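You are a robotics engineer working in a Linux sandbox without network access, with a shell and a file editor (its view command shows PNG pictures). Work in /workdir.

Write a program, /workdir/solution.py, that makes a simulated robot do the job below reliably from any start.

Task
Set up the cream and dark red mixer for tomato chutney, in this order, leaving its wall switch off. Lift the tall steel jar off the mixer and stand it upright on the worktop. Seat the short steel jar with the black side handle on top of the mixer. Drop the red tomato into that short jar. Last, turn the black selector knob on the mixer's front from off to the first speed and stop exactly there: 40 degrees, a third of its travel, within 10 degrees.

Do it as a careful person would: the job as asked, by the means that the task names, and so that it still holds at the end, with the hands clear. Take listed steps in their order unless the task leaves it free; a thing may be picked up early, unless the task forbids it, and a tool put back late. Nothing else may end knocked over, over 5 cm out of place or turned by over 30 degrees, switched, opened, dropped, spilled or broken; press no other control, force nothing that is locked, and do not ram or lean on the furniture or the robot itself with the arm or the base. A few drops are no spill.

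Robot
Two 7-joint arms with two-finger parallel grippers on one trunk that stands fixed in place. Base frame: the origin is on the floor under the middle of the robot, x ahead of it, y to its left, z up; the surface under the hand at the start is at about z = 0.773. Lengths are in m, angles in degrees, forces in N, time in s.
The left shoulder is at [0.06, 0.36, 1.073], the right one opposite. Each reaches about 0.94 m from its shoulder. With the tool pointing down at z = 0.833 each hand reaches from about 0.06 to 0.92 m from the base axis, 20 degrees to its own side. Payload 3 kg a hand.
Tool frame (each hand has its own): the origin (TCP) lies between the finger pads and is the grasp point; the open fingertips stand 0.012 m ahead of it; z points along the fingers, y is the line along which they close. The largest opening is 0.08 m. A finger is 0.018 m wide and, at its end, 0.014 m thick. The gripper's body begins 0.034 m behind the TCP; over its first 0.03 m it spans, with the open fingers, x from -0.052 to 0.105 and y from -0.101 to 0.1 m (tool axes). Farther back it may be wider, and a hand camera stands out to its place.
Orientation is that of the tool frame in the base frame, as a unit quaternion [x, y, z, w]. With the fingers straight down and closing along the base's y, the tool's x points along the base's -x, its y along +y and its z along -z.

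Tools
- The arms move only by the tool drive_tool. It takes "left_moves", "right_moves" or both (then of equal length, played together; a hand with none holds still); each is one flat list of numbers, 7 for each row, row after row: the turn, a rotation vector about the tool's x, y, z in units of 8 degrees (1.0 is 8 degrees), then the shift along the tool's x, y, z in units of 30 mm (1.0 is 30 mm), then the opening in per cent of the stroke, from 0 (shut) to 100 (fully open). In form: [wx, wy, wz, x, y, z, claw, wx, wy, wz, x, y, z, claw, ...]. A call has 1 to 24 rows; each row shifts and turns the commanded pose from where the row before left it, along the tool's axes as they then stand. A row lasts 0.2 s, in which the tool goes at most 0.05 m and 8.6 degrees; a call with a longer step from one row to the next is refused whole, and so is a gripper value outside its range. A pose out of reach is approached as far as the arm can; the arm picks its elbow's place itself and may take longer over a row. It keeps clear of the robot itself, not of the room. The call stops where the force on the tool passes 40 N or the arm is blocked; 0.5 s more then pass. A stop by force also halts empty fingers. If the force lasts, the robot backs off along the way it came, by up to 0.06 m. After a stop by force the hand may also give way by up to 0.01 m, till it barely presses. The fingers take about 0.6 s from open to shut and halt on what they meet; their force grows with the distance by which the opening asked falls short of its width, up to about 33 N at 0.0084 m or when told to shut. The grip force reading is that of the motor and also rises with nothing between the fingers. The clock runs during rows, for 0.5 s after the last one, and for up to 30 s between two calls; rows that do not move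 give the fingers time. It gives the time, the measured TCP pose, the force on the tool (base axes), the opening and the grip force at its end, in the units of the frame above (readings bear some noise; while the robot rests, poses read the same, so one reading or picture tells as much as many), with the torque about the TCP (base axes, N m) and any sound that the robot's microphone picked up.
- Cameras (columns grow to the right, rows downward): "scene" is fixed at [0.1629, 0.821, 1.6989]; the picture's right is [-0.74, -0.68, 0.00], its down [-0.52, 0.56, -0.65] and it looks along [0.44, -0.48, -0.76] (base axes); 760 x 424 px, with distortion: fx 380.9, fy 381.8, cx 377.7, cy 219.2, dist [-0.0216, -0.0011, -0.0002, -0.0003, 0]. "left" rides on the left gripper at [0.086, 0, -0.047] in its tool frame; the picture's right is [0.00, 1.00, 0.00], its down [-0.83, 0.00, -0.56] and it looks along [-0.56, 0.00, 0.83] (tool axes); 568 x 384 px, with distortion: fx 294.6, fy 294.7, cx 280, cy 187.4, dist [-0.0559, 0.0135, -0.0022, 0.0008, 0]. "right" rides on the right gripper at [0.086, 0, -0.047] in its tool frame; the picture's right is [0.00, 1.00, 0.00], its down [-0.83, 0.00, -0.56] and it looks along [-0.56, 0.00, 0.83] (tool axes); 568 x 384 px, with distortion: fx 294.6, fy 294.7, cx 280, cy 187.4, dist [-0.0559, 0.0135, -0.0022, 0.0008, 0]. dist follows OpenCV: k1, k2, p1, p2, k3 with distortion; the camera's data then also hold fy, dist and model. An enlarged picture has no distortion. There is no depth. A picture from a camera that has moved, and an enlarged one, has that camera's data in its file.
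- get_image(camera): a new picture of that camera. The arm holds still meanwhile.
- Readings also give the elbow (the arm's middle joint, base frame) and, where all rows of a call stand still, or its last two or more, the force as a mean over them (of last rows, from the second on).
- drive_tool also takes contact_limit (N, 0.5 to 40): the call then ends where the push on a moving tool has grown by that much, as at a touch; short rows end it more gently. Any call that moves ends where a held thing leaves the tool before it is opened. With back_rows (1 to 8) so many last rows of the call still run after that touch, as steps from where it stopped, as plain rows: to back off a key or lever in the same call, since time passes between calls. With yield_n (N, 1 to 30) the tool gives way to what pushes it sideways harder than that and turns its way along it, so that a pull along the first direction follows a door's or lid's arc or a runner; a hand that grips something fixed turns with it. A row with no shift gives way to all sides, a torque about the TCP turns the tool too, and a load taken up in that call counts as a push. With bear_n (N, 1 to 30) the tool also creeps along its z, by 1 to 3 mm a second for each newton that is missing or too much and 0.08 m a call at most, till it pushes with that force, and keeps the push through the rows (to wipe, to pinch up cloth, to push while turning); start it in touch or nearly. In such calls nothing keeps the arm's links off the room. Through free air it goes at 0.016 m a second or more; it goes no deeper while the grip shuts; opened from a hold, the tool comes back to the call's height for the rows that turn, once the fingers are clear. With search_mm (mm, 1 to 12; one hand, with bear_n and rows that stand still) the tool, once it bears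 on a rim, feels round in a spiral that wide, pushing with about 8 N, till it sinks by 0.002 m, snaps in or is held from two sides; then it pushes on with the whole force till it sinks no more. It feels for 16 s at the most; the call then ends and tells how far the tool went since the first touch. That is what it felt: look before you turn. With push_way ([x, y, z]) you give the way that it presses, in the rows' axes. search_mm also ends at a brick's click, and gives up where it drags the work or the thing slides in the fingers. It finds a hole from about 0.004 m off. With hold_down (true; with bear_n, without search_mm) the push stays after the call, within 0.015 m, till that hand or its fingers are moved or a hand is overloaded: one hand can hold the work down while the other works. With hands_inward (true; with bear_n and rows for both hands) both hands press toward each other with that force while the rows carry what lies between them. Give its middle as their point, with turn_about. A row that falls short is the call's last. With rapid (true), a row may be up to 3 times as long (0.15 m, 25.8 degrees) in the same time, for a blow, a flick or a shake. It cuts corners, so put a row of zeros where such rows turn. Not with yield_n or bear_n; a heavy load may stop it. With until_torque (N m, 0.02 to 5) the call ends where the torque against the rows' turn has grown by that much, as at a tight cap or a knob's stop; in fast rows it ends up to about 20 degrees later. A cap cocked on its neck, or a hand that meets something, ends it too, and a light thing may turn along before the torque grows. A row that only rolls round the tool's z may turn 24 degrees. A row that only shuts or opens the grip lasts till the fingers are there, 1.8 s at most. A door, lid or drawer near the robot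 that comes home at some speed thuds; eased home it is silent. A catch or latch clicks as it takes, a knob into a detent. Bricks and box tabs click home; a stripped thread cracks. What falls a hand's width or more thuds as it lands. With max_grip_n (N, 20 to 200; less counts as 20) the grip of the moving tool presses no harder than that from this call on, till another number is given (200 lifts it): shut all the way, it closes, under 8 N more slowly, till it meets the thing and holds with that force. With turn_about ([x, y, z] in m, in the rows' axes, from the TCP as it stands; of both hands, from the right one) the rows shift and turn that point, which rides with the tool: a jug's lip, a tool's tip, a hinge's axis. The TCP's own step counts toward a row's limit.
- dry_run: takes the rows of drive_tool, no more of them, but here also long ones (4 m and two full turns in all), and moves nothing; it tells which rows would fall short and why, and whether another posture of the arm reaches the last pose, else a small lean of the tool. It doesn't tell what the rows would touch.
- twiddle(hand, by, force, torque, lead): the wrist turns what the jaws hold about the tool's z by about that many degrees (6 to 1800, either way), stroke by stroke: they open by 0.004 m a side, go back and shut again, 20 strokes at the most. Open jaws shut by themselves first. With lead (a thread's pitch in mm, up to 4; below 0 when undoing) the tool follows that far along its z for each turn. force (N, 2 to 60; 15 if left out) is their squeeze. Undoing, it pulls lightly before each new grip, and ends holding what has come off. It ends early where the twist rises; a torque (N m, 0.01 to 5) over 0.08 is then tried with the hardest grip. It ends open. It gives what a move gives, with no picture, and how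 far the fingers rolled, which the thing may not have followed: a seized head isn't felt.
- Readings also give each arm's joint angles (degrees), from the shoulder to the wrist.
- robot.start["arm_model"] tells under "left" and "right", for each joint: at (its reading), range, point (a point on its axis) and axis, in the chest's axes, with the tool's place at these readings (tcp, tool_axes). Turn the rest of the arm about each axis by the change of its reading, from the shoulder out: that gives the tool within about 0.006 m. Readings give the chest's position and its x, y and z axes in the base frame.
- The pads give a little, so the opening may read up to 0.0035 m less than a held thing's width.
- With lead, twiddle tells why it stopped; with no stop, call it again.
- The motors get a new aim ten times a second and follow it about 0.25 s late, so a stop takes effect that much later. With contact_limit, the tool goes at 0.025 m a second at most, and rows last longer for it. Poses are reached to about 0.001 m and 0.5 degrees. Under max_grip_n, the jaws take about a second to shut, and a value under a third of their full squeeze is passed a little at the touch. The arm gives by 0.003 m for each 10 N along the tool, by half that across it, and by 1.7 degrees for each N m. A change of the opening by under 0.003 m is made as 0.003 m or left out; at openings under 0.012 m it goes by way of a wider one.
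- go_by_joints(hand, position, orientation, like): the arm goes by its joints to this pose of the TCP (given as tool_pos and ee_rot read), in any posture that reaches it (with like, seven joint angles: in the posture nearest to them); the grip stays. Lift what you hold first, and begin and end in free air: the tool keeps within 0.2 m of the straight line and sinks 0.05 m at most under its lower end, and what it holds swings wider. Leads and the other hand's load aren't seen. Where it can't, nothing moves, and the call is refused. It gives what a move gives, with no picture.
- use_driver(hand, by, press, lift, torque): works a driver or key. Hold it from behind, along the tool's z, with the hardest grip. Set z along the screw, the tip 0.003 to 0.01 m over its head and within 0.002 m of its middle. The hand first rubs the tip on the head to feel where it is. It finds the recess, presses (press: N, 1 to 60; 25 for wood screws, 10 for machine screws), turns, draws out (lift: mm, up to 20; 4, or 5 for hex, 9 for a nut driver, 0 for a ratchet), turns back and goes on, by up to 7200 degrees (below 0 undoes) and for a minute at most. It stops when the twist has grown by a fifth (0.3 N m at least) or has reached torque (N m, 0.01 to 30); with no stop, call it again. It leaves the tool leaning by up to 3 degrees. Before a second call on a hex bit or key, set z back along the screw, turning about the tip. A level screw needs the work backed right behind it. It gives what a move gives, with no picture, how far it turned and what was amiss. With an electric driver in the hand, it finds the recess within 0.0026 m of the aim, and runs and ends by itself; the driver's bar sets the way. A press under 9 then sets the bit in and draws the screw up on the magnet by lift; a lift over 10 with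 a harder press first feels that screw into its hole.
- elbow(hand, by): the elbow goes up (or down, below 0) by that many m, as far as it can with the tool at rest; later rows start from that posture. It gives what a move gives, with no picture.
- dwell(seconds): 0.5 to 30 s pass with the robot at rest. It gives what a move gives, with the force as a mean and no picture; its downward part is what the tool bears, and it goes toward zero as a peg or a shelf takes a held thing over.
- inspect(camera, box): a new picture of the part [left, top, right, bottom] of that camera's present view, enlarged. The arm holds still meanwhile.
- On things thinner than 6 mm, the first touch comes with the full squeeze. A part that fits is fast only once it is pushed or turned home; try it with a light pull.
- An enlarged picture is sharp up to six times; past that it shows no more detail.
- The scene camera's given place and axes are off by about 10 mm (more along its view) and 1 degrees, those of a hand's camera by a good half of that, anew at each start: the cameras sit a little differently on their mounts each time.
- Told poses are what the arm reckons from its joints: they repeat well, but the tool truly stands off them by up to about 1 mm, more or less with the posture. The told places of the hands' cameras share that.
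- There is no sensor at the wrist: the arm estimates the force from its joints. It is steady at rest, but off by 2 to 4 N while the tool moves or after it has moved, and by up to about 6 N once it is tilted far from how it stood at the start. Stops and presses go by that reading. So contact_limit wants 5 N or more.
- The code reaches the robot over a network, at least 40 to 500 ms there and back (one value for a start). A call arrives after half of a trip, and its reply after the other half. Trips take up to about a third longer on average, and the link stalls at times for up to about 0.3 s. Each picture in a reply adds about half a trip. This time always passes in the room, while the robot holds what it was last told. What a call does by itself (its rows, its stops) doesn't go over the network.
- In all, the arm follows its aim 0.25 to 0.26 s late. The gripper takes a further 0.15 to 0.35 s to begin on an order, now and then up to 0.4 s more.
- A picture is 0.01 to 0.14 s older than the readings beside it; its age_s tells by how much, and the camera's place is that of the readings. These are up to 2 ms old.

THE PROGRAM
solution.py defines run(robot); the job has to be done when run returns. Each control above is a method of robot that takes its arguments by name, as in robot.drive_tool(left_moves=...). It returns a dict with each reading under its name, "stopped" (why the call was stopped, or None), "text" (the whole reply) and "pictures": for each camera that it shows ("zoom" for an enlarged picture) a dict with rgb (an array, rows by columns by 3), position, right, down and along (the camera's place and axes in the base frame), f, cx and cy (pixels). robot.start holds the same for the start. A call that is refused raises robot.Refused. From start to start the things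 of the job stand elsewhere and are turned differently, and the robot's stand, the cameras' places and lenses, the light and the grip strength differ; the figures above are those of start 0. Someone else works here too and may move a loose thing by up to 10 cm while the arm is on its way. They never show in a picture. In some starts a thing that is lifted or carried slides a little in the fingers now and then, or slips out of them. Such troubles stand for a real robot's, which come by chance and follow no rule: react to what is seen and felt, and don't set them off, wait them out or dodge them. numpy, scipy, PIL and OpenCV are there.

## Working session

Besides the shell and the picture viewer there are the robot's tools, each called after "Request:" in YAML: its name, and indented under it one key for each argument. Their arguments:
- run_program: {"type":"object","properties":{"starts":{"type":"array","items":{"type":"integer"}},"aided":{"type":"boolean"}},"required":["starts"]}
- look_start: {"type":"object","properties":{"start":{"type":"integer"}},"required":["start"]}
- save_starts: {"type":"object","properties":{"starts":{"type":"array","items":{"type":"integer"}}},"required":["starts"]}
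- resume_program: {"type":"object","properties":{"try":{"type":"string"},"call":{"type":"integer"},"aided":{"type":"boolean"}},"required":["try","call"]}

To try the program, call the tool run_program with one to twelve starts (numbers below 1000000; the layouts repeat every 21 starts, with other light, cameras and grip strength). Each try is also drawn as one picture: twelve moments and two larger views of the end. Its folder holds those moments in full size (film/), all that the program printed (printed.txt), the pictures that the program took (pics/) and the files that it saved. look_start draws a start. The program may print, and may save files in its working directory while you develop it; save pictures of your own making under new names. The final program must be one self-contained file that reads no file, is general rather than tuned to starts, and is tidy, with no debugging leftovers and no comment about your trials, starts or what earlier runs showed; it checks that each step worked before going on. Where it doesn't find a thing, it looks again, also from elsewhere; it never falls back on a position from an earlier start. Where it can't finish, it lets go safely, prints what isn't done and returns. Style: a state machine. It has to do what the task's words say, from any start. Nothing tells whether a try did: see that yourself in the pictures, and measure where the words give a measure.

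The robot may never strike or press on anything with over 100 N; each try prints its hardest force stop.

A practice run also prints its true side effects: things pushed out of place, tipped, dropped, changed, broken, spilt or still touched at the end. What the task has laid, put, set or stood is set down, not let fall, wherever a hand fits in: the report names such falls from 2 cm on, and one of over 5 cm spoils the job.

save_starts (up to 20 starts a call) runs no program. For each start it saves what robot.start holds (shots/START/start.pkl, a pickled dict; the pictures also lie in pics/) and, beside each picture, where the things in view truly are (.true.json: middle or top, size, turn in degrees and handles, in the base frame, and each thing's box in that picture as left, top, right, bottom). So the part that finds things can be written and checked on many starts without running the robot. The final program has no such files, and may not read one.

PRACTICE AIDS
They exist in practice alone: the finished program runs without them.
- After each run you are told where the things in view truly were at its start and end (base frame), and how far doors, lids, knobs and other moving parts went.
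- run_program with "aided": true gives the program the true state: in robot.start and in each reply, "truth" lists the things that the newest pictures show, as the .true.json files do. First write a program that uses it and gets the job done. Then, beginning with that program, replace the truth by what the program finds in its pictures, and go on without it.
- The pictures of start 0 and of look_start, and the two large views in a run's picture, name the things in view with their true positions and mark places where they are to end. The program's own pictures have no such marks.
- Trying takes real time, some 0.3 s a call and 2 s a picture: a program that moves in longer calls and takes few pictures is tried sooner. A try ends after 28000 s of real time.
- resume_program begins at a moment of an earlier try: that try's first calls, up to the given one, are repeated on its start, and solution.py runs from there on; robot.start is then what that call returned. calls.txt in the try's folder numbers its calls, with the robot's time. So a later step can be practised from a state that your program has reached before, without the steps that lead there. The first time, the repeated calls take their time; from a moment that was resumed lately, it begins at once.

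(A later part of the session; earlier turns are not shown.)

```bash
cd /workdir && for r in 012 013 015 017; do echo == $r; cut -c1-170 runs/${r}_start0/log.txt | grep -v "^pic\|go_by" | head -34; done
```

```text
== 012
[66.8766]
joints t 2.0 p [0.4478 0.1063 1.1405] err [-0.2  0.3 -0.5] [0.2 0.2 0. ] F [0.9, 2.2, -1.4] T [-0.14, 0.19, 0.07] w 0.08 g 0.0 q [44.5, 5.2, 6.0, 103.0, -0.9, 67.0, 0.6] 
go t 3.9 p [0.4482 0.1067 0.9109] err [ 0.2  0.7 -0.1] [0.  0.1 0. ] F [-1.5, -0.3, -1.1] T [0.04, -0.16, 0.12] w 0.08 g 0.1 q [48.8, 19.9, 1.5, 118.5, -0.8, 36.6, 0.6] N
go t 6.5 p [0.4477 0.1063 0.7956] err [-0.3  0.3  0.6] [0.  0.1 0. ] F [0.4, 0.9, -0.3] T [-0.02, 0.11, 0.02] w 0.08 g 0.0 q [48.7, 33.6, 1.5, 117.6, -1.9, 23.9, 1.4] Non
jaw t 8.7 p [0.4476 0.1061 0.7954] err [-0.4  0.1  0.4] [0.  0.1 0. ] F [0.4, 0.7, -0.3] T [-0.01, 0.13, 0.01] w 0.0496 g 16.4 q [48.7, 33.6, 1.5, 117.7, -1.9, 23.8, 1.4]
jaw t 10.1 p [0.4475 0.1061 0.7953] err [-0.5  0.1  0.3] [0.  0.1 0. ] F [0.6, 0.6, -0.3] T [0.0, 0.11, 0.03] w 0.0464 g 18.8 q [48.7, 33.6, 1.4, 117.7, -1.9, 23.8, 1.4] 
go t 17.6 p [ 0.6407 -0.1327  0.9041] err [ 0.2375 -0.204   0.6   ] [-0.  -0.  -0.3] F [-0.1, 0.3, -1.7] T [-0.01, 0.05, 0.17] w 0.0451 g 17.1 q [31.5, 22.0, -10.1, 118.8
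go t 20.6 p [ 0.6405 -0.1322  0.8793] err [0.0375 0.296  0.8   ] [-0.  -0.  -0.3] F [0.5, 0.3, -2.4] T [0.05, 0.07, 0.06] w 0.0451 g 17.4 q [31.0, 24.7, -9.4, 118.9, 7.8,
{'name': 'ripe tomato', 'centre': [0.64, -0.132, 0.875], 'size': [0.052, 0.052, 0.046], 'yaw': -113.0, 'tilt': 17, 'foot_top_z': [0.843, 0.907]}
jaw t 22.6 p [ 0.6405 -0.1322  0.8791] err [0.0375 0.296  0.6   ] [ 0.  -0.   0.1] F [0.1, 0.1, -1.5] T [0.07, 0.02, 0.1] w 0.0541 g 0.0 q [31.1, 24.8, -9.5, 118.9, 7.7, 
{'name': 'ripe tomato', 'centre': [0.662, -0.126, 0.83], 'size': [0.052, 0.052, 0.046], 'yaw': 110.0, 'tilt': 126, 'foot_top_z': [0.787, 0.873]}
go t 24.8 p [ 0.6399 -0.1327  0.9742] err [-0.5625 -0.204   0.7   ] [0.  0.1 0.1] F [-0.9, 0.3, -2.9] T [0.05, -0.06, 0.04] w 0.0541 g 0.0 q [32.1, 14.8, -11.0, 117.3, 4.
{'name': 'ripe tomato', 'centre': [0.662, -0.126, 0.83], 'size': [0.052, 0.052, 0.046], 'yaw': 110.0, 'tilt': 126, 'foot_top_z': [0.787, 0.873]}
== 013
go t 6.9 p [0.4481 0.1059 0.7995] err [ 0.1 -0.1 -0.5] [-0.   0.1  0. ] F [-1.5, 0.7, -0.1] T [-0.1, -0.15, 0.04] w 0.08 g 0.1 q [48.6, 33.0, 1.5, 117.7, -1.8, 24.3, 1.3]
jaw t 8.9 p [0.448  0.1058 0.7995] err [ 0.  -0.2 -0.5] [0. 0. 0.] F [-1.3, 0.9, -0.3] T [-0.1, -0.1, 0.05] w 0.0502 g 17.7 q [48.6, 33.0, 1.5, 117.8, -1.8, 24.3, 1.2] No
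jaw t 10.2 p [0.4481 0.1058 0.7995] err [ 0.1 -0.2 -0.5] [-0.2  0.2  0. ] F [-1.3, 0.5, 1.1] T [-0.1, -0.09, 0.06] w 0.047 g 17.5 q [48.6, 33.0, 1.5, 117.8, -1.8, 24.3, 1
go t 17.8 p [ 0.641  -0.1322  0.8927] err [ 0.5375  0.296  -0.8   ] [-0.1 -0.  -0.2] F [-1.3, -0.5, -1.6] T [0.04, -0.03, 0.22] w 0.0454 g 18.0 q [30.6, 26.2, -9.8, 110.6
go t 22.6 p [ 0.6403 -0.133   0.8444] err [-0.1625 -0.504  10.9   ] [-0.  -0.  -0.2] F [-0.5, 1.6, -1.9] T [-0.14, 0.11, 0.11] w 0.0451 g 18.3 q [29.8, 31.2, -8.8, 110.8,
{'name': 'ripe tomato', 'centre': [0.639, -0.133, 0.836], 'size': [0.052, 0.052, 0.046], 'yaw': -112.0, 'tilt': 27, 'foot_top_z': [0.799, 0.873]} [ 0.6405 -0.1325  0.7735
go t 24.4 p [ 0.6404 -0.1328  0.8472] err [ 0.1  0.2 -0.2] [0. 0. 0.] F [-0.2, 1.3, -2.2] T [-0.12, 0.03, -0.03] w 0.0448 g 18.3 q [29.9, 30.9, -8.8, 110.9, 7.2, 38.8, -3
jaw t 26.0 p [ 0.6403 -0.1327  0.8468] err [ 0.   0.3 -0.6] [-0.2 -0.   0.4] F [-0.3, 1.7, -2.5] T [-0.05, 0.05, 0.02] w 0.0458 g 0.1 q [29.8, 30.9, -8.8, 110.9, 7.4, 38.
{'name': 'ripe tomato', 'centre': [0.639, -0.133, 0.838], 'size': [0.052, 0.052, 0.046], 'yaw': -112.0, 'tilt': 27, 'foot_top_z': [0.801, 0.875]}
go t 28.6 p [ 0.6406 -0.132   0.9721] err [ 0.1375  0.496  -1.4   ] [-0.   0.1  0.4] F [0.0, 1.3, -5.6] T [-0.22, 0.18, 0.02] w 0.0458 g 0.1 q [30.6, 19.1, -9.9, 108.4, 4
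{'name': 'ripe tomato', 'centre': [0.639, -0.132, 0.964], 'size': [0.052, 0.052, 0.046], 'yaw': -112.0, 'tilt': 27, 'foot_top_z': [0.927, 1.0]}
== 015
go t 6.9 p [0.4484 0.1062 0.796 ] err [0.4 0.2 0. ] [0. 0. 0.] F [-1.3, 0.6, 0.0] T [-0.13, -0.11, 0.0] w 0.08 g 0.1 q [48.6, 33.6, 1.5, 117.5, -1.8, 23.9, 1.3] None []
ask 0.0540 9.8 0.0534 1.8
     0.0534 1.5
ask 0.0530 15.2 0.0534 1.7
     0.0534 1.3
ask 0.0520 19.5 0.0477 17.9
     0.0518 0.5
ask 0.0510 24.2 0.0512 1.5
     0.0512 1.7
ask 0.0500 29.5 0.0477 24.6
     0.0502 1.3
ask 0.0490 34.5 0.0496 1.9
     0.0496 1.3
ask 0.0480 39.2 0.0486 3.3
     0.0486 3.1
ask 0.0470 43.1 0.0483 4.3
     0.048 4.9
ask 0.0460 47.6 0.0477 5.6
     0.0477 5.2
ask 0.0450 52.3 0.047 7.9
     0.047 7.6
go t 62.8 p [ 0.64   -0.1321  0.8915] err [-0.4625  0.396  -2.    ] [-0.2 -0.1 -0.3] F [-0.5, 1.7, -1.1] T [-0.16, -0.17, 0.12] w 0.047 g 7.4 q [30.9, 23.3, -9.3, 119.0, 
go t 65.0 p [ 0.6405 -0.132   0.8772] err [ 0.0375  0.496  -1.3   ] [-0.2 -0.1 -0.2] F [0.5, 0.8, -0.1] T [-0.02, 0.08, 0.11] w 0.047 g 8.0 q [30.5, 25.0, -8.9, 118.9, 7.
{'name': 'ripe tomato', 'centre': [0.64, -0.132, 0.873], 'size': [0.052, 0.052, 0.046], 'yaw': -113.0, 'tilt': 17, 'foot_top_z': [0.841, 0.904]} [ 0.6405 -0.1325  0.7735]
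jaw t 66.8 p [ 0.6405 -0.1318  0.8774] err [ 0.0375  0.696  -1.1   ] [-0.1  0.4 -0.3] F [0.5, 1.1, 0.0] T [-0.12, 0.04, 0.1] w 0.056 g 0.0 q [30.7, 25.1, -9.1, 118.6, 7.4
{'name': 'ripe tomato', 'centre': [0.661, -0.126, 0.828], 'size': [0.052, 0.052, 0.046], 'yaw': -47.0, 'tilt': 99, 'foot_top_z': [0.789, 0.866]}
go t 69.1 p [ 0.6409 -0.1323  0.972 ] err [ 0.4375  0.196  -1.5   ] [-0.   0.2 -0.2] F [-1.1, 3.1, -1.0] T [-0.34, -0.02, 0.02] w 0.056 g 0.0 q [31.6, 15.2, -10.5, 117.0,
{'name': 'ripe tomato', 'centre': [0.661, -0.126, 0.828], 'size': [0.052, 0.052, 0.046], 'yaw': -47.0, 'tilt': 99, 'foot_top_z': [0.789, 0.866]}
== 017
go t 6.9 p [0.4484 0.1062 0.796 ] err [0.4 0.2 0. ] [0. 0. 0.] F [-1.3, 0.6, 0.0] T [-0.13, -0.11, 0.0] w 0.08 g 0.1 q [48.6, 33.6, 1.5, 117.5, -1.8, 23.9, 1.3] None []
ask 0.0625 8.3 0.0621 0.0
     0.0621 0.1
     0.0621 0.0
ask 0.0594 12.3 0.0589 0.1
     0.0589 0.0
     0.0589 0.0
ask 0.0563 16.3 0.056 0.1
     0.056 0.0
     0.056 0.1
ask 0.0532 20.3 0.0534 1.6
     0.0534 1.8
     0.0534 1.9
ask 0.0501 23.9 0.0512 6.0
     0.0515 6.0
     0.0515 5.9
ask 0.0470 27.9 0.0499 11.9
     0.0499 12.2
     0.0499 12.0
go t 38.1 p [ 0.6403 -0.132   0.8929] err [-0.1625  0.496  -0.6   ] [-0.1 -0.  -0.3] F [-0.1, 0.4, -0.5] T [0.01, 0.13, 0.06] w 0.0499 g 11.6 q [31.0, 23.2, -9.5, 118.9, 
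go t 40.3 p [ 0.6408 -0.1324  0.8772] err [ 0.3375  0.096  -1.3   ] [-0.1  0.1 -0.3] F [0.1, -0.1, 0.2] T [0.03, -0.01, 0.11] w 0.0499 g 12.2 q [30.6, 25.0, -9.0, 118.8, 
{'name': 'ripe tomato', 'centre': [0.64, -0.132, 0.873], 'size': [0.052, 0.052, 0.046], 'yaw': -113.0, 'tilt': 17, 'foot_top_z': [0.841, 0.905]} [ 0.6405 -0.1325  0.7735]
jaw t 42.1 p [ 0.6408 -0.1323  0.8774] err [ 0.3375  0.196  -1.1   ] [-0.1  0.1 -0.3] F [0.3, -0.2, 0.7] T [0.02, 0.01, 0.11] w 0.056 g 0.0 q [30.6, 25.0, -9.0, 118.8, 7.
{'name': 'ripe tomato', 'centre': [0.66, -0.136, 0.824], 'size': [0.052, 0.052, 0.046], 'yaw': -30.0, 'tilt': 45, 'foot_top_z': [0.784, 0.865]}
go t 44.2 p [ 0.6414 -0.1323  0.9723] err [ 0.9375  0.196  -1.2   ] [-0.1  0.1 -0.3] F [-1.1, 0.7, 0.2] T [-0.06, -0.15, 0.1] w 0.056 g 0.0 q [31.6, 15.2, -10.5, 117.0, 4
{'name': 'ripe tomato', 'centre': [0.66, -0.136, 0.824], 'size': [0.052, 0.052, 0.046], 'yaw': -30.0, 'tilt': 45, 'foot_top_z': [0.784, 0.865]}
```

```bash
cd /workdir && cat > dev/e8.py <<'EOF'
import numpy as np
def run(robot):
    log=open('log.txt','w',buffering=1); h='right'
    def show(tag,r):
        extra=[l for l in r["text"].split("\n") if not l.startswith(("left_", "right_", "time", "chest"))]
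        print(tag, r.get('time'), r.get(h+'_width'), r.get(h+'_grip_force'), extra or '', file=log)
    def jaw(w,n=1,**k):
        r=robot.drive_tool(right_moves=[0,0,0,0,0,0,100*w/.08]*n,**k); show('ask %.4f x%d'%(w,n),r); return r
    def dwell(n=2):
        for _ in range(n): show('   dwell',robot.dwell(seconds=0.5))
    r=robot.dry_run(right_moves=[0,0,0,0,0,0,70]); print(r['text'], list(r), file=log)
    jaw(.0532,2); dwell()
    jaw(.0501,2); dwell(4)
    jaw(.0501,1); dwell(2)
    jaw(.047,1); dwell(4)
    jaw(.06,1); dwell(1); robot.dwell(seconds=20)
    for w in (.0563,.0532,.0501,.047): jaw(w,1); dwell(2)
    jaw(.07,1)
    robot.drive_tool(right_moves=[0,0,1,0,0,0,100]*8)
    for w in (.0563,.0532,.0501,.047): jaw(w,1); dwell(2)
EOF
cp dev/e8.py solution.py
```

```text
(no output)
```

Request:
resume_program:
  try: "026_start4"
  call: 153
  aided: true

```text
start 4: the program ran to its end; ended at 335 s after 46 calls; force stops 0; side effects: ripe tomato broken; ripe tomato is still touched; picture: runs/027_start4/film.png
truly, at the start (base frame, m): tall mixer jar middle [0.91, -0.352, 1.018], turned 0.0 degrees; main worktop top [0.683, 0.447, 0.773], turned 0.0 degrees; small mixer jar middle [0.472, -0.108, 0.826], turned 104.0 degrees; mixer jar seat top [0.885, -0.352, 0.933], turned 0.0 degrees; ripe tomato middle [0.464, -0.418, 0.791], turned -169.0 degrees; mixer speed knob middle [0.774, -0.353, 0.841], turned to 0.0 degrees (shut 0.0, open 120.0); puri press lid middle [0.701, 0.12, 0.897], turned to 110.0 degrees (shut 0.0, open 110.0); tall mixer jar lid middle [0.885, -0.352, 1.125], turned 0.0 degrees; pressure cooker lid middle [0.63, -0.7, 1.069], turned 150.0 degrees; brass mortar middle [0.664, -0.023, 0.816],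 turned 0.0 degrees; small mixer jar lid middle [0.484, 0.146, 0.794], turned 0.0 degrees; pressure cooker middle [0.64, -0.706, 0.97], turned 150.0 degrees
truly, at the end (base frame, m): tall mixer jar middle [0.647, -0.192, 0.858], turned 1.0 degrees; main worktop top [0.683, 0.447, 0.773], turned 0.0 degrees; small mixer jar middle [0.873, -0.332, 0.986], turned 126.0 degrees; mixer jar seat top [0.885, -0.352, 0.933], turned 0.0 degrees; ripe tomato middle [0.462, -0.419, 0.792], turned -170.0 degrees; mixer speed knob middle [0.774, -0.353, 0.841], turned to 0.0 degrees (shut 0.0, open 120.0); top ladle drawer middle [0.451, -0.354, 0.619], slid to 0.051 (shut 0.0, open 0.43); tall mixer jar lid middle [0.623, -0.192, 0.965], turned 1.0 degrees; middle ladle drawer middle [0.423, -0.354, 0.41], slid to 0.0759 (shut 0.0, open 0.43); pressure cooker middle [0.64, -0.706, 0.97], turned 150.0 degrees; mixer grinder middle [0.885, -0.352, 0.864], turned -90.0 degrees; brass mortar middle [0.664, -0.023, 0.816], turned 0.0 degrees; peppercorn cup middle [0.836, -0.173, 0.811], turned 6.0 degrees
truly, parts that move: mixer speed knob turns from 0 (shut) to 120 (open) degrees: 0 at the start, 0 to 0 on the way, 0 at the end; puri press lid turns from 0 (shut) to 110 (open) degrees: 110 at the start, 110 to 110 on the way, 110 at the end; mixer wall switch turns from -11 (shut) to 11 (open) degrees: -11 at the start, -11 to -11 on the way, -11 at the end; coconut scraper crank turns from 0 (shut) to 360 (open) degrees: -0.4 at the start, -0.4 to -0.4 on the way, -0.4 at the end; top ladle drawer slides from 0 (shut) to 430 (open) mm: 51 at the start, 51 to 51 on the way, 51 at the end; middle ladle drawer slides from 0 (shut) to 430 (open) mm: 75.9 at the start, 75.9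 to 75.9 on the way, 75.9 at the end
```

```bash
cd /workdir && cat runs/027*/log.txt | cut -c1-200
```

```text
every row is in reach ['stopped', 'text', 'every row is in reach', 'truth', 'pictures']
ask 0.0532 x2 263.4 0.0536 2.9 ["right joints allow a turn about the tool's z of: [160.0, -250.0]"]
   dwell 264.5 0.0536 2.6 
   dwell 265.6 0.0536 2.7 
ask 0.0501 x2 267.4 0.0482 32.1 ["right joints allow a turn about the tool's z of: [160.0, -250.0]"]
   dwell 268.5 0.0502 2.0 
   dwell 269.6 0.0502 2.0 
   dwell 270.7 0.0502 1.8 
   dwell 271.8 0.0502 2.0 
ask 0.0501 x1 272.6 0.0502 1.6 ["right joints allow a turn about the tool's z of: [160.0, -250.0]"]
   dwell 273.7 0.0502 1.9 
   dwell 274.8 0.0502 1.6 
ask 0.0470 x1 276.6 0.0436 25.4 ["right joints allow a turn about the tool's z of: [160.0, -250.0]", 'stopped in row 1 (right hand): the held thing left the tool; the commanded pose is now the measure
   dwell 277.7 0.047 1.0 
   dwell 278.8 0.047 0.7 
   dwell 279.9 0.047 0.9 
   dwell 281.1 0.047 0.9 
ask 0.0600 x1 282.1 0.0599 0.0 ["right joints allow a turn about the tool's z of: [160.0, -250.0]"]
   dwell 283.2 0.0599 0.1 
ask 0.0563 x1 305.1 0.056 0.1 ["right joints allow a turn about the tool's z of: [160.0, -250.0]"]
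   dwell 306.2 0.056 0.0 
   dwell 307.3 0.056 0.0 
ask 0.0532 x1 308.6 0.0529 0.1 ["right joints allow a turn about the tool's z of: [160.0, -250.0]"]
   dwell 309.8 0.0529 0.0 
   dwell 310.9 0.0529 0.1 
ask 0.0501 x1 312.2 0.0499 0.1 ["right joints allow a turn about the tool's z of: [160.0, -250.0]"]
   dwell 313.3 0.0499 0.0 
   dwell 314.4 0.0499 0.1 
ask 0.0470 x1 315.7 0.0472 0.8 ["right joints allow a turn about the tool's z of: [160.0, -250.0]"]
   dwell 316.8 0.0472 1.1 
   dwell 317.9 0.0472 0.8 
ask 0.0700 x1 319.1 0.07 0.0 ["right joints allow a turn about the tool's z of: [160.0, -250.0]"]
ask 0.0563 x1 322.6 0.0571 1.1 ["right joints allow a turn about the tool's z of: [90.0, -310.0]"]
   dwell 323.7 0.0571 0.9 
   dwell 324.8 0.0571 0.9 
ask 0.0532 x1 326.1 0.0529 0.1 ["right joints allow a turn about the tool's z of: [90.0, -310.0]"]
   dwell 327.2 0.0529 0.1 
   dwell 328.3 0.0529 0.1 
ask 0.0501 x1 329.6 0.0499 0.0 ["right joints allow a turn about the tool's z of: [90.0, -310.0]"]
   dwell 330.7 0.0499 0.0 
   dwell 331.9 0.0499 0.0 
ask 0.0470 x1 333.2 0.0472 1.5 ["right joints allow a turn about the tool's z of: [90.0, -310.0]"]
   dwell 334.3 0.0472 1.6 
   dwell 335.4 0.0472 0.5 
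```

```bash
cd /workdir && cat dev/e7.py; grep -n "def jaw" -A8 dev/lib0.py; for r in 026_start15 026_start1; do sed -n '/squeeze 0.0532/,/STATE inspect/p' runs/$r/log.txt | grep drive | sed 's/\[.*F \[[^]]*\]//; s/q \[[^]]*\]//'; done
```

```text
import sys
def run(robot):
    sys.stdout=open('log.txt','w',buffering=1)
    b=Bot(robot); Z=np.array([0,0,1.]); h='right'; b.pic('scene'); t=np.array(b.T['ripe tomato']['centre'])
    b.go(h,(t+0.08*Z,None),(t+0.005*Z,None),step=0.02)
    for w in (0.0625,0.0594,0.0563,0.0532,0.0501,0.047):
        r=b.note(robot.drive_tool(right_moves=[0,0,0,0,0,0,w/0.08*100])); print('ask %.4f'%w,r['time'],r['right_width'],r['right_grip_force'])
        for i in range(2): r=b.note(robot.dwell(seconds=0.5)); print('    ',r['right_width'],r['right_grip_force'])
        b.grip[h]=w/0.08*100
    sj=b.T['small mixer jar']; c=np.array(sj['centre'])-rz(sj['yaw'])@[0.0265,0,0.0525]
    b.go(h,(t+0.2*Z,None),(c+0.2*Z,att(20,80,0)),(c+0.12*Z,None),step=0.02); sc=b.pic('scene')
    b.go(h,(c+0.105*Z,None),step=0.003,contact_limit=6); b.pic(h); print(b.T['ripe tomato'],c)
    b.jaw(h,0.056,2); b.pic(h); print(b.T['ripe tomato'])
    b.go(h,(c+0.2*Z,None),step=0.02); b.pic(h); print(b.T['ripe tomato'])
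46:    def jaw(s,h,w,n=3,**kw):
47-        s.grip[h]=w/0.08*100
48-        r=s.note(s.r.drive_tool(**{h+'_moves':[0,0,0,0,0,0,s.grip[h]]*n},**kw)); s.show(h,'jaw'); return r
49-    def joints(s,h,p,R,like=None):
50-        kw={} if like is None else {'like':[float(x) for x in like]}
51-        r=s.note(s.r.go_by_joints(hand=h,position=[float(x) for x in p],orientation=Rot.from_matrix(R).as_quat().tolist(),**kw)); s.cmd[h]=(np.array(p,float),R); s.show(h,'joints'); return r
52-    def pic(s,c): return s.note(s.r.get_image(camera=c))['pictures'][c]
53-    def zoom(s,c,cam,P,rad):
54-        u=proj(cam,np.array([P]))[0]; d=(np.array(P)-cam['position'])@cam['along']; k=rad*cam['f']/d
  drive l t 219.5  w 0.0505 g 4.2  
  drive l t 221.3  w 0.0493 g 8.4  
  drive l t 223.5  w 0.0493 g 8.8  
  drive l t 227.2  w 0.0493 g 9.0  
  drive l t 230.6  w 0.0493 g 8.8  
  drive l t 233.9  w 0.0493 g 8.8  
  drive l t 239.3  w 0.0493 g 9.1  
  drive l t 240.9  w 0.0481 g 0.0  
  drive l t 243.4  w 0.051 g 0.1  
  drive l t 244.8  w 0.051 g 0.1  
  drive r t 254.0  w 0.0488 g 4.8  
  drive r t 256.2  w 0.047 g 1.2  
  drive r t 257.4  w 0.0466 g 15.8  
  drive r t 259.2  w 0.0466 g 16.1  
  drive r t 262.8  w 0.0466 g 16.0  
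  drive r t 268.1  w 0.0466 g 16.0  
  drive r t 273.1  w 0.0466 g 16.2  
  drive r t 274.6  w 0.0475 g 0.0  
  drive r t 276.8  w 0.0475 g 0.1  
  drive r t 278.0  w 0.0475 g 0.1  
```

```bash
cd /workdir && cat > dev/e8_head.py <<'EOF'
import numpy as np
def run(robot):
    log=open('log.txt','w',buffering=1); h='right'
    def show(tag,r):
        extra=[l[:70] for l in r["text"].split("\n") if not l.startswith(("left", "right", "time", "chest"))]
        print(tag, r.get('time'), r.get(h+'_width'), r.get(h+'_grip_force'), extra or '', file=log)
    def jaw(w,n=1,dz=0,**k):
        ws=w if isinstance(w,list) else [w]*n
        r=robot.drive_tool(**{h+'_moves':[x for w in ws for x in [0,0,0,0,0,dz/0.03,100*w/.08]]},**k); show('ask %.4f x%d dz %g'%(ws[-1],len(ws),dz),r); return r
    def dwell(n=2):
        for _ in range(n): show('   dwell',robot.dwell(seconds=0.5))
EOF
cat dev/e8_head.py - > solution.py <<'EOF'
    jaw(.0532,2); dwell(1)
    jaw(.0501,1,0.0003); dwell(2)
    jaw(.0501,3,0.0001); dwell(1)
    jaw(.047,1,-0.0003); dwell(2)
    jaw(.047,3,-0.0001); dwell(1)
    jaw(.056,1,0.0003); dwell(1)
    jaw(.0501,1,-0.0003); dwell(2)
EOF
```

```text
(no output)
```

Request:
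resume_program:
  try: "026_start4"
  call: 153

```text
start 4: the program ran to its end; ended at 282 s after 17 calls; force stops 0; side effects: ripe tomato broken; ripe tomato is still touched; picture: runs/028_start4/film.png
truly, at the start (base frame, m): tall mixer jar middle [0.91, -0.352, 1.018], turned 0.0 degrees; main worktop top [0.683, 0.447, 0.773], turned 0.0 degrees; small mixer jar middle [0.472, -0.108, 0.826], turned 104.0 degrees; mixer jar seat top [0.885, -0.352, 0.933], turned 0.0 degrees; ripe tomato middle [0.464, -0.418, 0.791], turned -169.0 degrees; mixer speed knob middle [0.774, -0.353, 0.841], turned to 0.0 degrees (shut 0.0, open 120.0); puri press lid middle [0.701, 0.12, 0.897], turned to 110.0 degrees (shut 0.0, open 110.0); tall mixer jar lid middle [0.885, -0.352, 1.125], turned 0.0 degrees; pressure cooker lid middle [0.63, -0.7, 1.069], turned 150.0 degrees; brass mortar middle [0.664, -0.023, 0.816], turned 0.0 degrees; small mixer jar lid middle [0.484, 0.146, 0.794], turned 0.0 degrees; pressure cooker middle [0.64, -0.706, 0.97], turned 150.0 degrees
truly, at the end (base frame, m): tall mixer jar middle [0.647, -0.192, 0.858], turned 1.0 degrees; main worktop top [0.683, 0.447, 0.773], turned 0.0 degrees; small mixer jar middle [0.873, -0.332, 0.986], turned 126.0 degrees; ripe tomato middle [0.464, -0.419, 0.791], turned -169.0 degrees; mixer speed knob middle [0.774, -0.353, 0.841], turned to 0.0 degrees (shut 0.0, open 120.0); top ladle drawer middle [0.451, -0.354, 0.619], slid to 0.051 (shut 0.0, open 0.43); tall mixer jar lid middle [0.623, -0.192, 0.965], turned 1.0 degrees; middle ladle drawer middle [0.423, -0.354, 0.41], slid to 0.0759 (shut 0.0, open 0.43); pressure cooker middle [0.64, -0.706, 0.97],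 turned 150.0 degrees; mixer grinder middle [0.885, -0.352, 0.864], turned -90.0 degrees; brass mortar middle [0.664, -0.023, 0.816], turned 0.0 degrees; peppercorn cup middle [0.836, -0.173, 0.811], turned 6.0 degrees
truly, parts that move: mixer speed knob turns from 0 (shut) to 120 (open) degrees: 0 at the start, 0 to 0 on the way, 0 at the end; puri press lid turns from 0 (shut) to 110 (open) degrees: 110 at the start, 110 to 110 on the way, 110 at the end; top ladle drawer slides from 0 (shut) to 430 (open) mm: 51 at the start, 51 to 51 on the way, 51 at the end; middle ladle drawer slides from 0 (shut) to 430 (open) mm: 75.9 at the start, 75.9 to 75.9 on the way, 75.9 at the end
```

```bash
cd /workdir && cat runs/028*/log.txt | cut -c1-200
```

```text
ask 0.0532 x2 dz 0 263.3 0.0536 2.9 
   dwell 264.4 0.0536 2.6 
ask 0.0501 x1 dz 0.0003 266.1 0.0497 0.0 ['stopped in row 1 (right hand): the held thing left the tool; the comma']
   dwell 267.2 0.0499 0.2 
   dwell 268.3 0.0499 0.4 
ask 0.0501 x3 dz 0.0001 269.6 0.0499 0.9 
   dwell 270.7 0.0499 0.5 
ask 0.0470 x1 dz -0.0003 271.7 0.0473 6.7 
   dwell 272.8 0.0473 6.8 
   dwell 273.9 0.0473 7.4 
ask 0.0470 x3 dz -0.0001 275.1 0.0473 7.3 
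   dwell 276.2 0.0473 6.5 
ask 0.0560 x1 dz 0.0003 277.4 0.0563 0.2 
   dwell 278.5 0.0563 0.0 
ask 0.0501 x1 dz -0.0003 279.8 0.0504 0.0 
   dwell 280.9 0.0504 0.0 
   dwell 282.0 0.0504 0.0 
```

```bash
cd /workdir && tail -12 runs/026_start4/calls.txt; cat dev/e8_head.py - > solution.py <<'EOF'
    def seq(*ws,**k):
        out=[]
        for w in ws:
            r=robot.drive_tool(right_moves=[0,0,0,0,0,0,100*w/.08],**k)
            rs=[r]+[robot.dwell(seconds=0.5) for _ in range(2)]
            out.append('%.1f:'%(1000*w)+' '.join('%.1f/%.0f'%(1000*r['right_width'],r['right_grip_force']) for r in rs)+('!' if r['stopped'] else ''))
        print(' | '.join(out),file=log)
        robot.drive_tool(right_moves=[0,0,0,0,0,0,70]*2)
    for w in (.036,.035,.034,.033,.032,.031,.030,.029,.028,.026): seq(w)
    seq(.036,.0329,.0298,.0267,.0298,.0329)
    seq(.035,.0319,.0288,.0257,.0288,.0319)
    seq(.034,.0309,.0278,.0247,.0278,.0309)
    for w in (.034,.033,.032,.031,.030,.029,.028,.026): seq(w,max_grip_n=20)
    seq(.035,.0319,.0288,.0257,.0288,.0319,max_grip_n=20)
EOF
```

```text
227 403.9 s drive_tool
228 408.9 s drive_tool
229 409.0 s get_image
230 409.2 s inspect
231 413.9 s drive_tool
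232 415.5 s drive_tool
233 420.9 s drive_tool
234 422.8 s drive_tool
235 425.4 s drive_tool
236 425.5 s get_image
237 425.7 s inspect
238 428.6 s drive_tool
```

Request:
resume_program:
  try: "026_start4"
  call: 231

```text
start 4: the program ran to its end; ended at 600 s after 148 calls; force stops 0; side effects: ripe tomato broken; picture: runs/029_start4/film.png
truly, at the start (base frame, m): tall mixer jar middle [0.91, -0.352, 1.018], turned 0.0 degrees; main worktop top [0.683, 0.447, 0.773], turned 0.0 degrees; small mixer jar middle [0.472, -0.108, 0.826], turned 104.0 degrees; mixer jar seat top [0.885, -0.352, 0.933], turned 0.0 degrees; ripe tomato middle [0.464, -0.418, 0.791], turned -169.0 degrees; mixer speed knob middle [0.774, -0.353, 0.841], turned to 0.0 degrees (shut 0.0, open 120.0); puri press lid middle [0.701, 0.12, 0.897], turned to 110.0 degrees (shut 0.0, open 110.0); tall mixer jar lid middle [0.885, -0.352, 1.125], turned 0.0 degrees; pressure cooker lid middle [0.63, -0.7, 1.069], turned 150.0 degrees; brass mortar middle [0.664, -0.023, 0.816], turned 0.0 degrees; small mixer jar lid middle [0.484, 0.146, 0.794], turned 0.0 degrees; pressure cooker middle [0.64, -0.706, 0.97], turned 150.0 degrees
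truly, at the end (base frame, m): tall mixer jar middle [0.647, -0.192, 0.858], turned 1.0 degrees; main worktop top [0.683, 0.447, 0.773], turned 0.0 degrees; small mixer jar middle [0.874, -0.332, 0.986], turned 126.0 degrees; mixer speed knob middle [0.774, -0.353, 0.841], turned to 0.0 degrees (shut 0.0, open 120.0); mixer grinder middle [0.885, -0.352, 0.864], turned -90.0 degrees; peppercorn cup middle [0.836, -0.173, 0.811], turned 6.0 degrees; tall mixer jar lid middle [0.623, -0.192, 0.965], turned 1.0 degrees; mixer grinder cord middle [1.025, -0.448, 0.809]; brass pestle middle [0.774, -0.053, 0.861], turned 0.0 degrees; mixer grinder plug middle [1.044, -0.492, 0.948], turned -90.0 degrees; brass mortar middle [0.664, -0.023, 0.816], turned 0.0 degrees; mixer wall switch middle [1.038, -0.572, 0.953], turned to -11.0 degrees (shut -11.0, open 11.0); top ladle drawer middle [0.451, -0.354, 0.619], slid to 0.051 (shut 0.0, open 0.43); coconut scraper middle [0.954, -0.012, 0.851], turned -180.0 degrees; tempering pan middle [0.976, -0.654, 0.802], turned 90.0 degrees; pressure cooker middle [0.64, -0.706, 0.97], turned 150.0 degrees
truly, parts that move: mixer speed knob turns from 0 (shut) to 120 (open) degrees: 0 at the start, 0 to 0.2 on the way, 0 at the end; puri press lid turns from 0 (shut) to 110 (open) degrees: 110 at the start, 110 to 110 on the way, 110 at the end; top ladle drawer slides from 0 (shut) to 430 (open) mm: 51 at the start, 51 to 51 on the way, 51 at the end; middle ladle drawer slides from 0 (shut) to 430 (open) mm: 75.9 at the start, 75.9 to 75.9 on the way, 75.9 at the end; mixer wall switch turns from -11 (shut) to 11 (open) degrees: -11 at the start, -11 to -11 on the way, -11 at the end; coconut scraper crank turns from 0 (shut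) to 360 (open) degrees: -0.4 at the start, -0.4 to -0.4 on the way, -0.4 at the end
```

```bash
cd /workdir && cat runs/029*/log.txt | cut -c1-260
```

```text
36.0:35.6/0 35.6/0 35.6/0
35.0:32.8/1 35.8/0 35.8/0
34.0:32.0/0 34.9/0 34.9/0!
33.0:32.9/0 32.9/0 32.9/0
32.0:32.0/0 32.0/0 32.0/0
31.0:31.7/17 31.7/17 31.7/17
30.0:31.7/17 31.7/17 31.7/17
29.0:31.7/17 31.7/17 31.7/16
28.0:31.7/26 31.7/26 31.7/26
26.0:31.3/43 31.3/43 31.3/43
36.0:36.4/0 36.4/0 36.4/0 | 32.9:32.4/0 32.4/0 32.4/0 | 29.8:31.7/17 31.7/17 31.7/17 | 26.7:31.5/34 31.5/34 31.5/34 | 29.8:31.7/22 31.7/22 31.7/22 | 32.9:32.6/0 32.6/0 32.6/0
35.0:34.6/0 34.6/0 34.6/0 | 31.9:32.0/2 32.0/2 32.0/2 | 28.8:31.7/20 31.7/20 31.7/20 | 25.7:31.3/42 31.3/43 31.3/42 | 28.8:31.7/22 31.7/22 31.7/23 | 31.9:32.0/2 32.0/1 32.0/1
34.0:34.0/0 34.0/0 34.0/0 | 30.9:31.7/16 31.7/17 31.7/16 | 27.8:31.7/26 31.7/25 31.7/25 | 24.7:31.3/42 31.3/43 31.3/42 | 27.8:31.7/26 31.7/26 31.7/26 | 30.9:31.7/22 31.7/22 31.7/21
34.0:35.6/0 35.6/0 35.6/0
33.0:32.6/0 32.6/0 32.6/0
32.0:32.0/1 32.0/1 32.0/1
31.0:31.7/17 31.7/17 31.7/17
30.0:31.7/17 31.7/17 31.7/16
29.0:31.7/16 31.7/17 31.7/17
28.0:31.7/16 31.7/16 31.7/16
26.0:31.7/17 31.7/17 31.7/16
35.0:34.7/0 34.7/0 34.7/0 | 31.9:32.0/1 32.0/1 32.0/1 | 28.8:31.7/21 31.7/21 31.7/21 | 25.7:31.7/21 31.7/21 31.7/21 | 28.8:31.7/21 31.7/21 31.7/21 | 31.9:33.7/0 33.7/0 33.7/0
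```

```bash
cd /workdir && cat >> dev/e8_head.py <<'EOF'
    def seq(*ws,back=0.08,**k):
        out=[]
        for w in ws:
            t0=robot.dwell(seconds=0.5)['time']
            r=robot.drive_tool(**{h+'_moves':[0,0,0,0,0,0,100*w/.08]},**k)
            rs=[r]+[robot.dwell(seconds=0.5) for _ in range(2)]
            out.append('%.1f (%.1fs):'%(1000*w,r['time']-t0)+' '.join('%.1f/%.0f'%(1000*r[h+'_width'],r[h+'_grip_force']) for r in rs)+('!' if r['stopped'] else ''))
        print(' | '.join(out),file=log)
        robot.drive_tool(**{h+'_moves':[0,0,0,0,0,0,100*back/.08]*2})
EOF
cat dev/e8_head.py - > solution.py <<'EOF'
    for w in (.050,.049,.048,.050,.049,.048,.051,.052,.053,.054,.055,.050,.047): seq(w)
EOF
```

```text
(no output)
```

Request:
resume_program:
  try: "026_start4"
  call: 150

```text
start 4: the program ran to its end; ended at 340 s after 65 calls; force stops 0; side effects: none; picture: runs/030_start4/film.png
truly, at the start (base frame, m): tall mixer jar middle [0.91, -0.352, 1.018], turned 0.0 degrees; main worktop top [0.683, 0.447, 0.773], turned 0.0 degrees; small mixer jar middle [0.472, -0.108, 0.826], turned 104.0 degrees; mixer jar seat top [0.885, -0.352, 0.933], turned 0.0 degrees; ripe tomato middle [0.464, -0.418, 0.791], turned -169.0 degrees; mixer speed knob middle [0.774, -0.353, 0.841], turned to 0.0 degrees (shut 0.0, open 120.0); puri press lid middle [0.701, 0.12, 0.897], turned to 110.0 degrees (shut 0.0, open 110.0); tall mixer jar lid middle [0.885, -0.352, 1.125], turned 0.0 degrees; pressure cooker lid middle [0.63, -0.7, 1.069], turned 150.0 degrees; brass mortar middle [0.664, -0.023, 0.816], turned 0.0 degrees; small mixer jar lid middle [0.484, 0.146, 0.794], turned 0.0 degrees; pressure cooker middle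 [0.64, -0.706, 0.97], turned 150.0 degrees
truly, at the end (base frame, m): tall mixer jar middle [0.647, -0.192, 0.858], turned 1.0 degrees; main worktop top [0.683, 0.447, 0.773], turned 0.0 degrees; small mixer jar middle [0.873, -0.332, 0.986], turned 126.0 degrees; mixer jar seat top [0.885, -0.352, 0.933], turned 0.0 degrees; ripe tomato middle [0.465, -0.419, 0.791], turned -168.0 degrees; mixer speed knob middle [0.774, -0.353, 0.841], turned to 0.0 degrees (shut 0.0, open 120.0); top ladle drawer middle [0.451, -0.354, 0.619], slid to 0.051 (shut 0.0, open 0.43); tall mixer jar lid middle [0.623, -0.192, 0.965], turned 1.0 degrees; middle ladle drawer middle [0.423, -0.354, 0.41], slid to 0.0759 (shut 0.0, open 0.43); pressure cooker middle [0.64, -0.706, 0.97], turned 150.0 degrees; mixer grinder middle [0.885, -0.352, 0.864], turned -90.0 degrees; brass mortar middle [0.664, -0.023, 0.816], turned 0.0 degrees; peppercorn cup middle [0.836, -0.173, 0.811], turned 6.0 degrees
truly, parts that move: mixer speed knob turns from 0 (shut) to 120 (open) degrees: 0 at the start, 0 to 0 on the way, 0 at the end; puri press lid turns from 0 (shut) to 110 (open) degrees: 110 at the start, 110 to 110 on the way, 110 at the end; mixer wall switch turns from -11 (shut) to 11 (open) degrees: -11 at the start, -11 to -11 on the way, -11 at the end; coconut scraper crank turns from 0 (shut) to 360 (open) degrees: -0.4 at the start, -0.4 to -0.4 on the way, -0.4 at the end; top ladle drawer slides from 0 (shut) to 430 (open) mm: 51 at the start, 51 to 51 on the way, 51 at the end; middle ladle drawer slides from 0 (shut) to 430 (open) mm: 75.9 at the start, 75.9 to 75.9 on the way, 75.9 at the end
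```

```bash
cd /workdir && cat runs/030*/log.txt | cut -c1-260
```

```text
50.0 (1.4s):51.7/7 51.7/7 51.7/8
49.0 (2.0s):50.8/11 50.8/12 50.8/12
48.0 (2.0s):50.0/15 50.0/14 50.0/14
50.0 (1.4s):51.7/7 51.7/7 51.7/7
49.0 (1.9s):50.8/11 50.8/11 50.8/12
48.0 (2.0s):50.0/15 50.0/15 50.0/14
51.0 (1.4s):51.5/7 51.5/7 51.5/8
52.0 (1.2s):52.6/4 52.6/4 52.6/4
53.0 (1.2s):53.1/3 53.3/3 53.3/2
54.0 (1.2s):54.2/1 54.2/1 54.2/2
55.0 (1.0s):55.1/0 55.1/0 55.1/0
50.0 (1.4s):51.7/7 51.7/8 51.7/7
47.0 (1.9s):49.0/17 48.8/16 48.8/16
```

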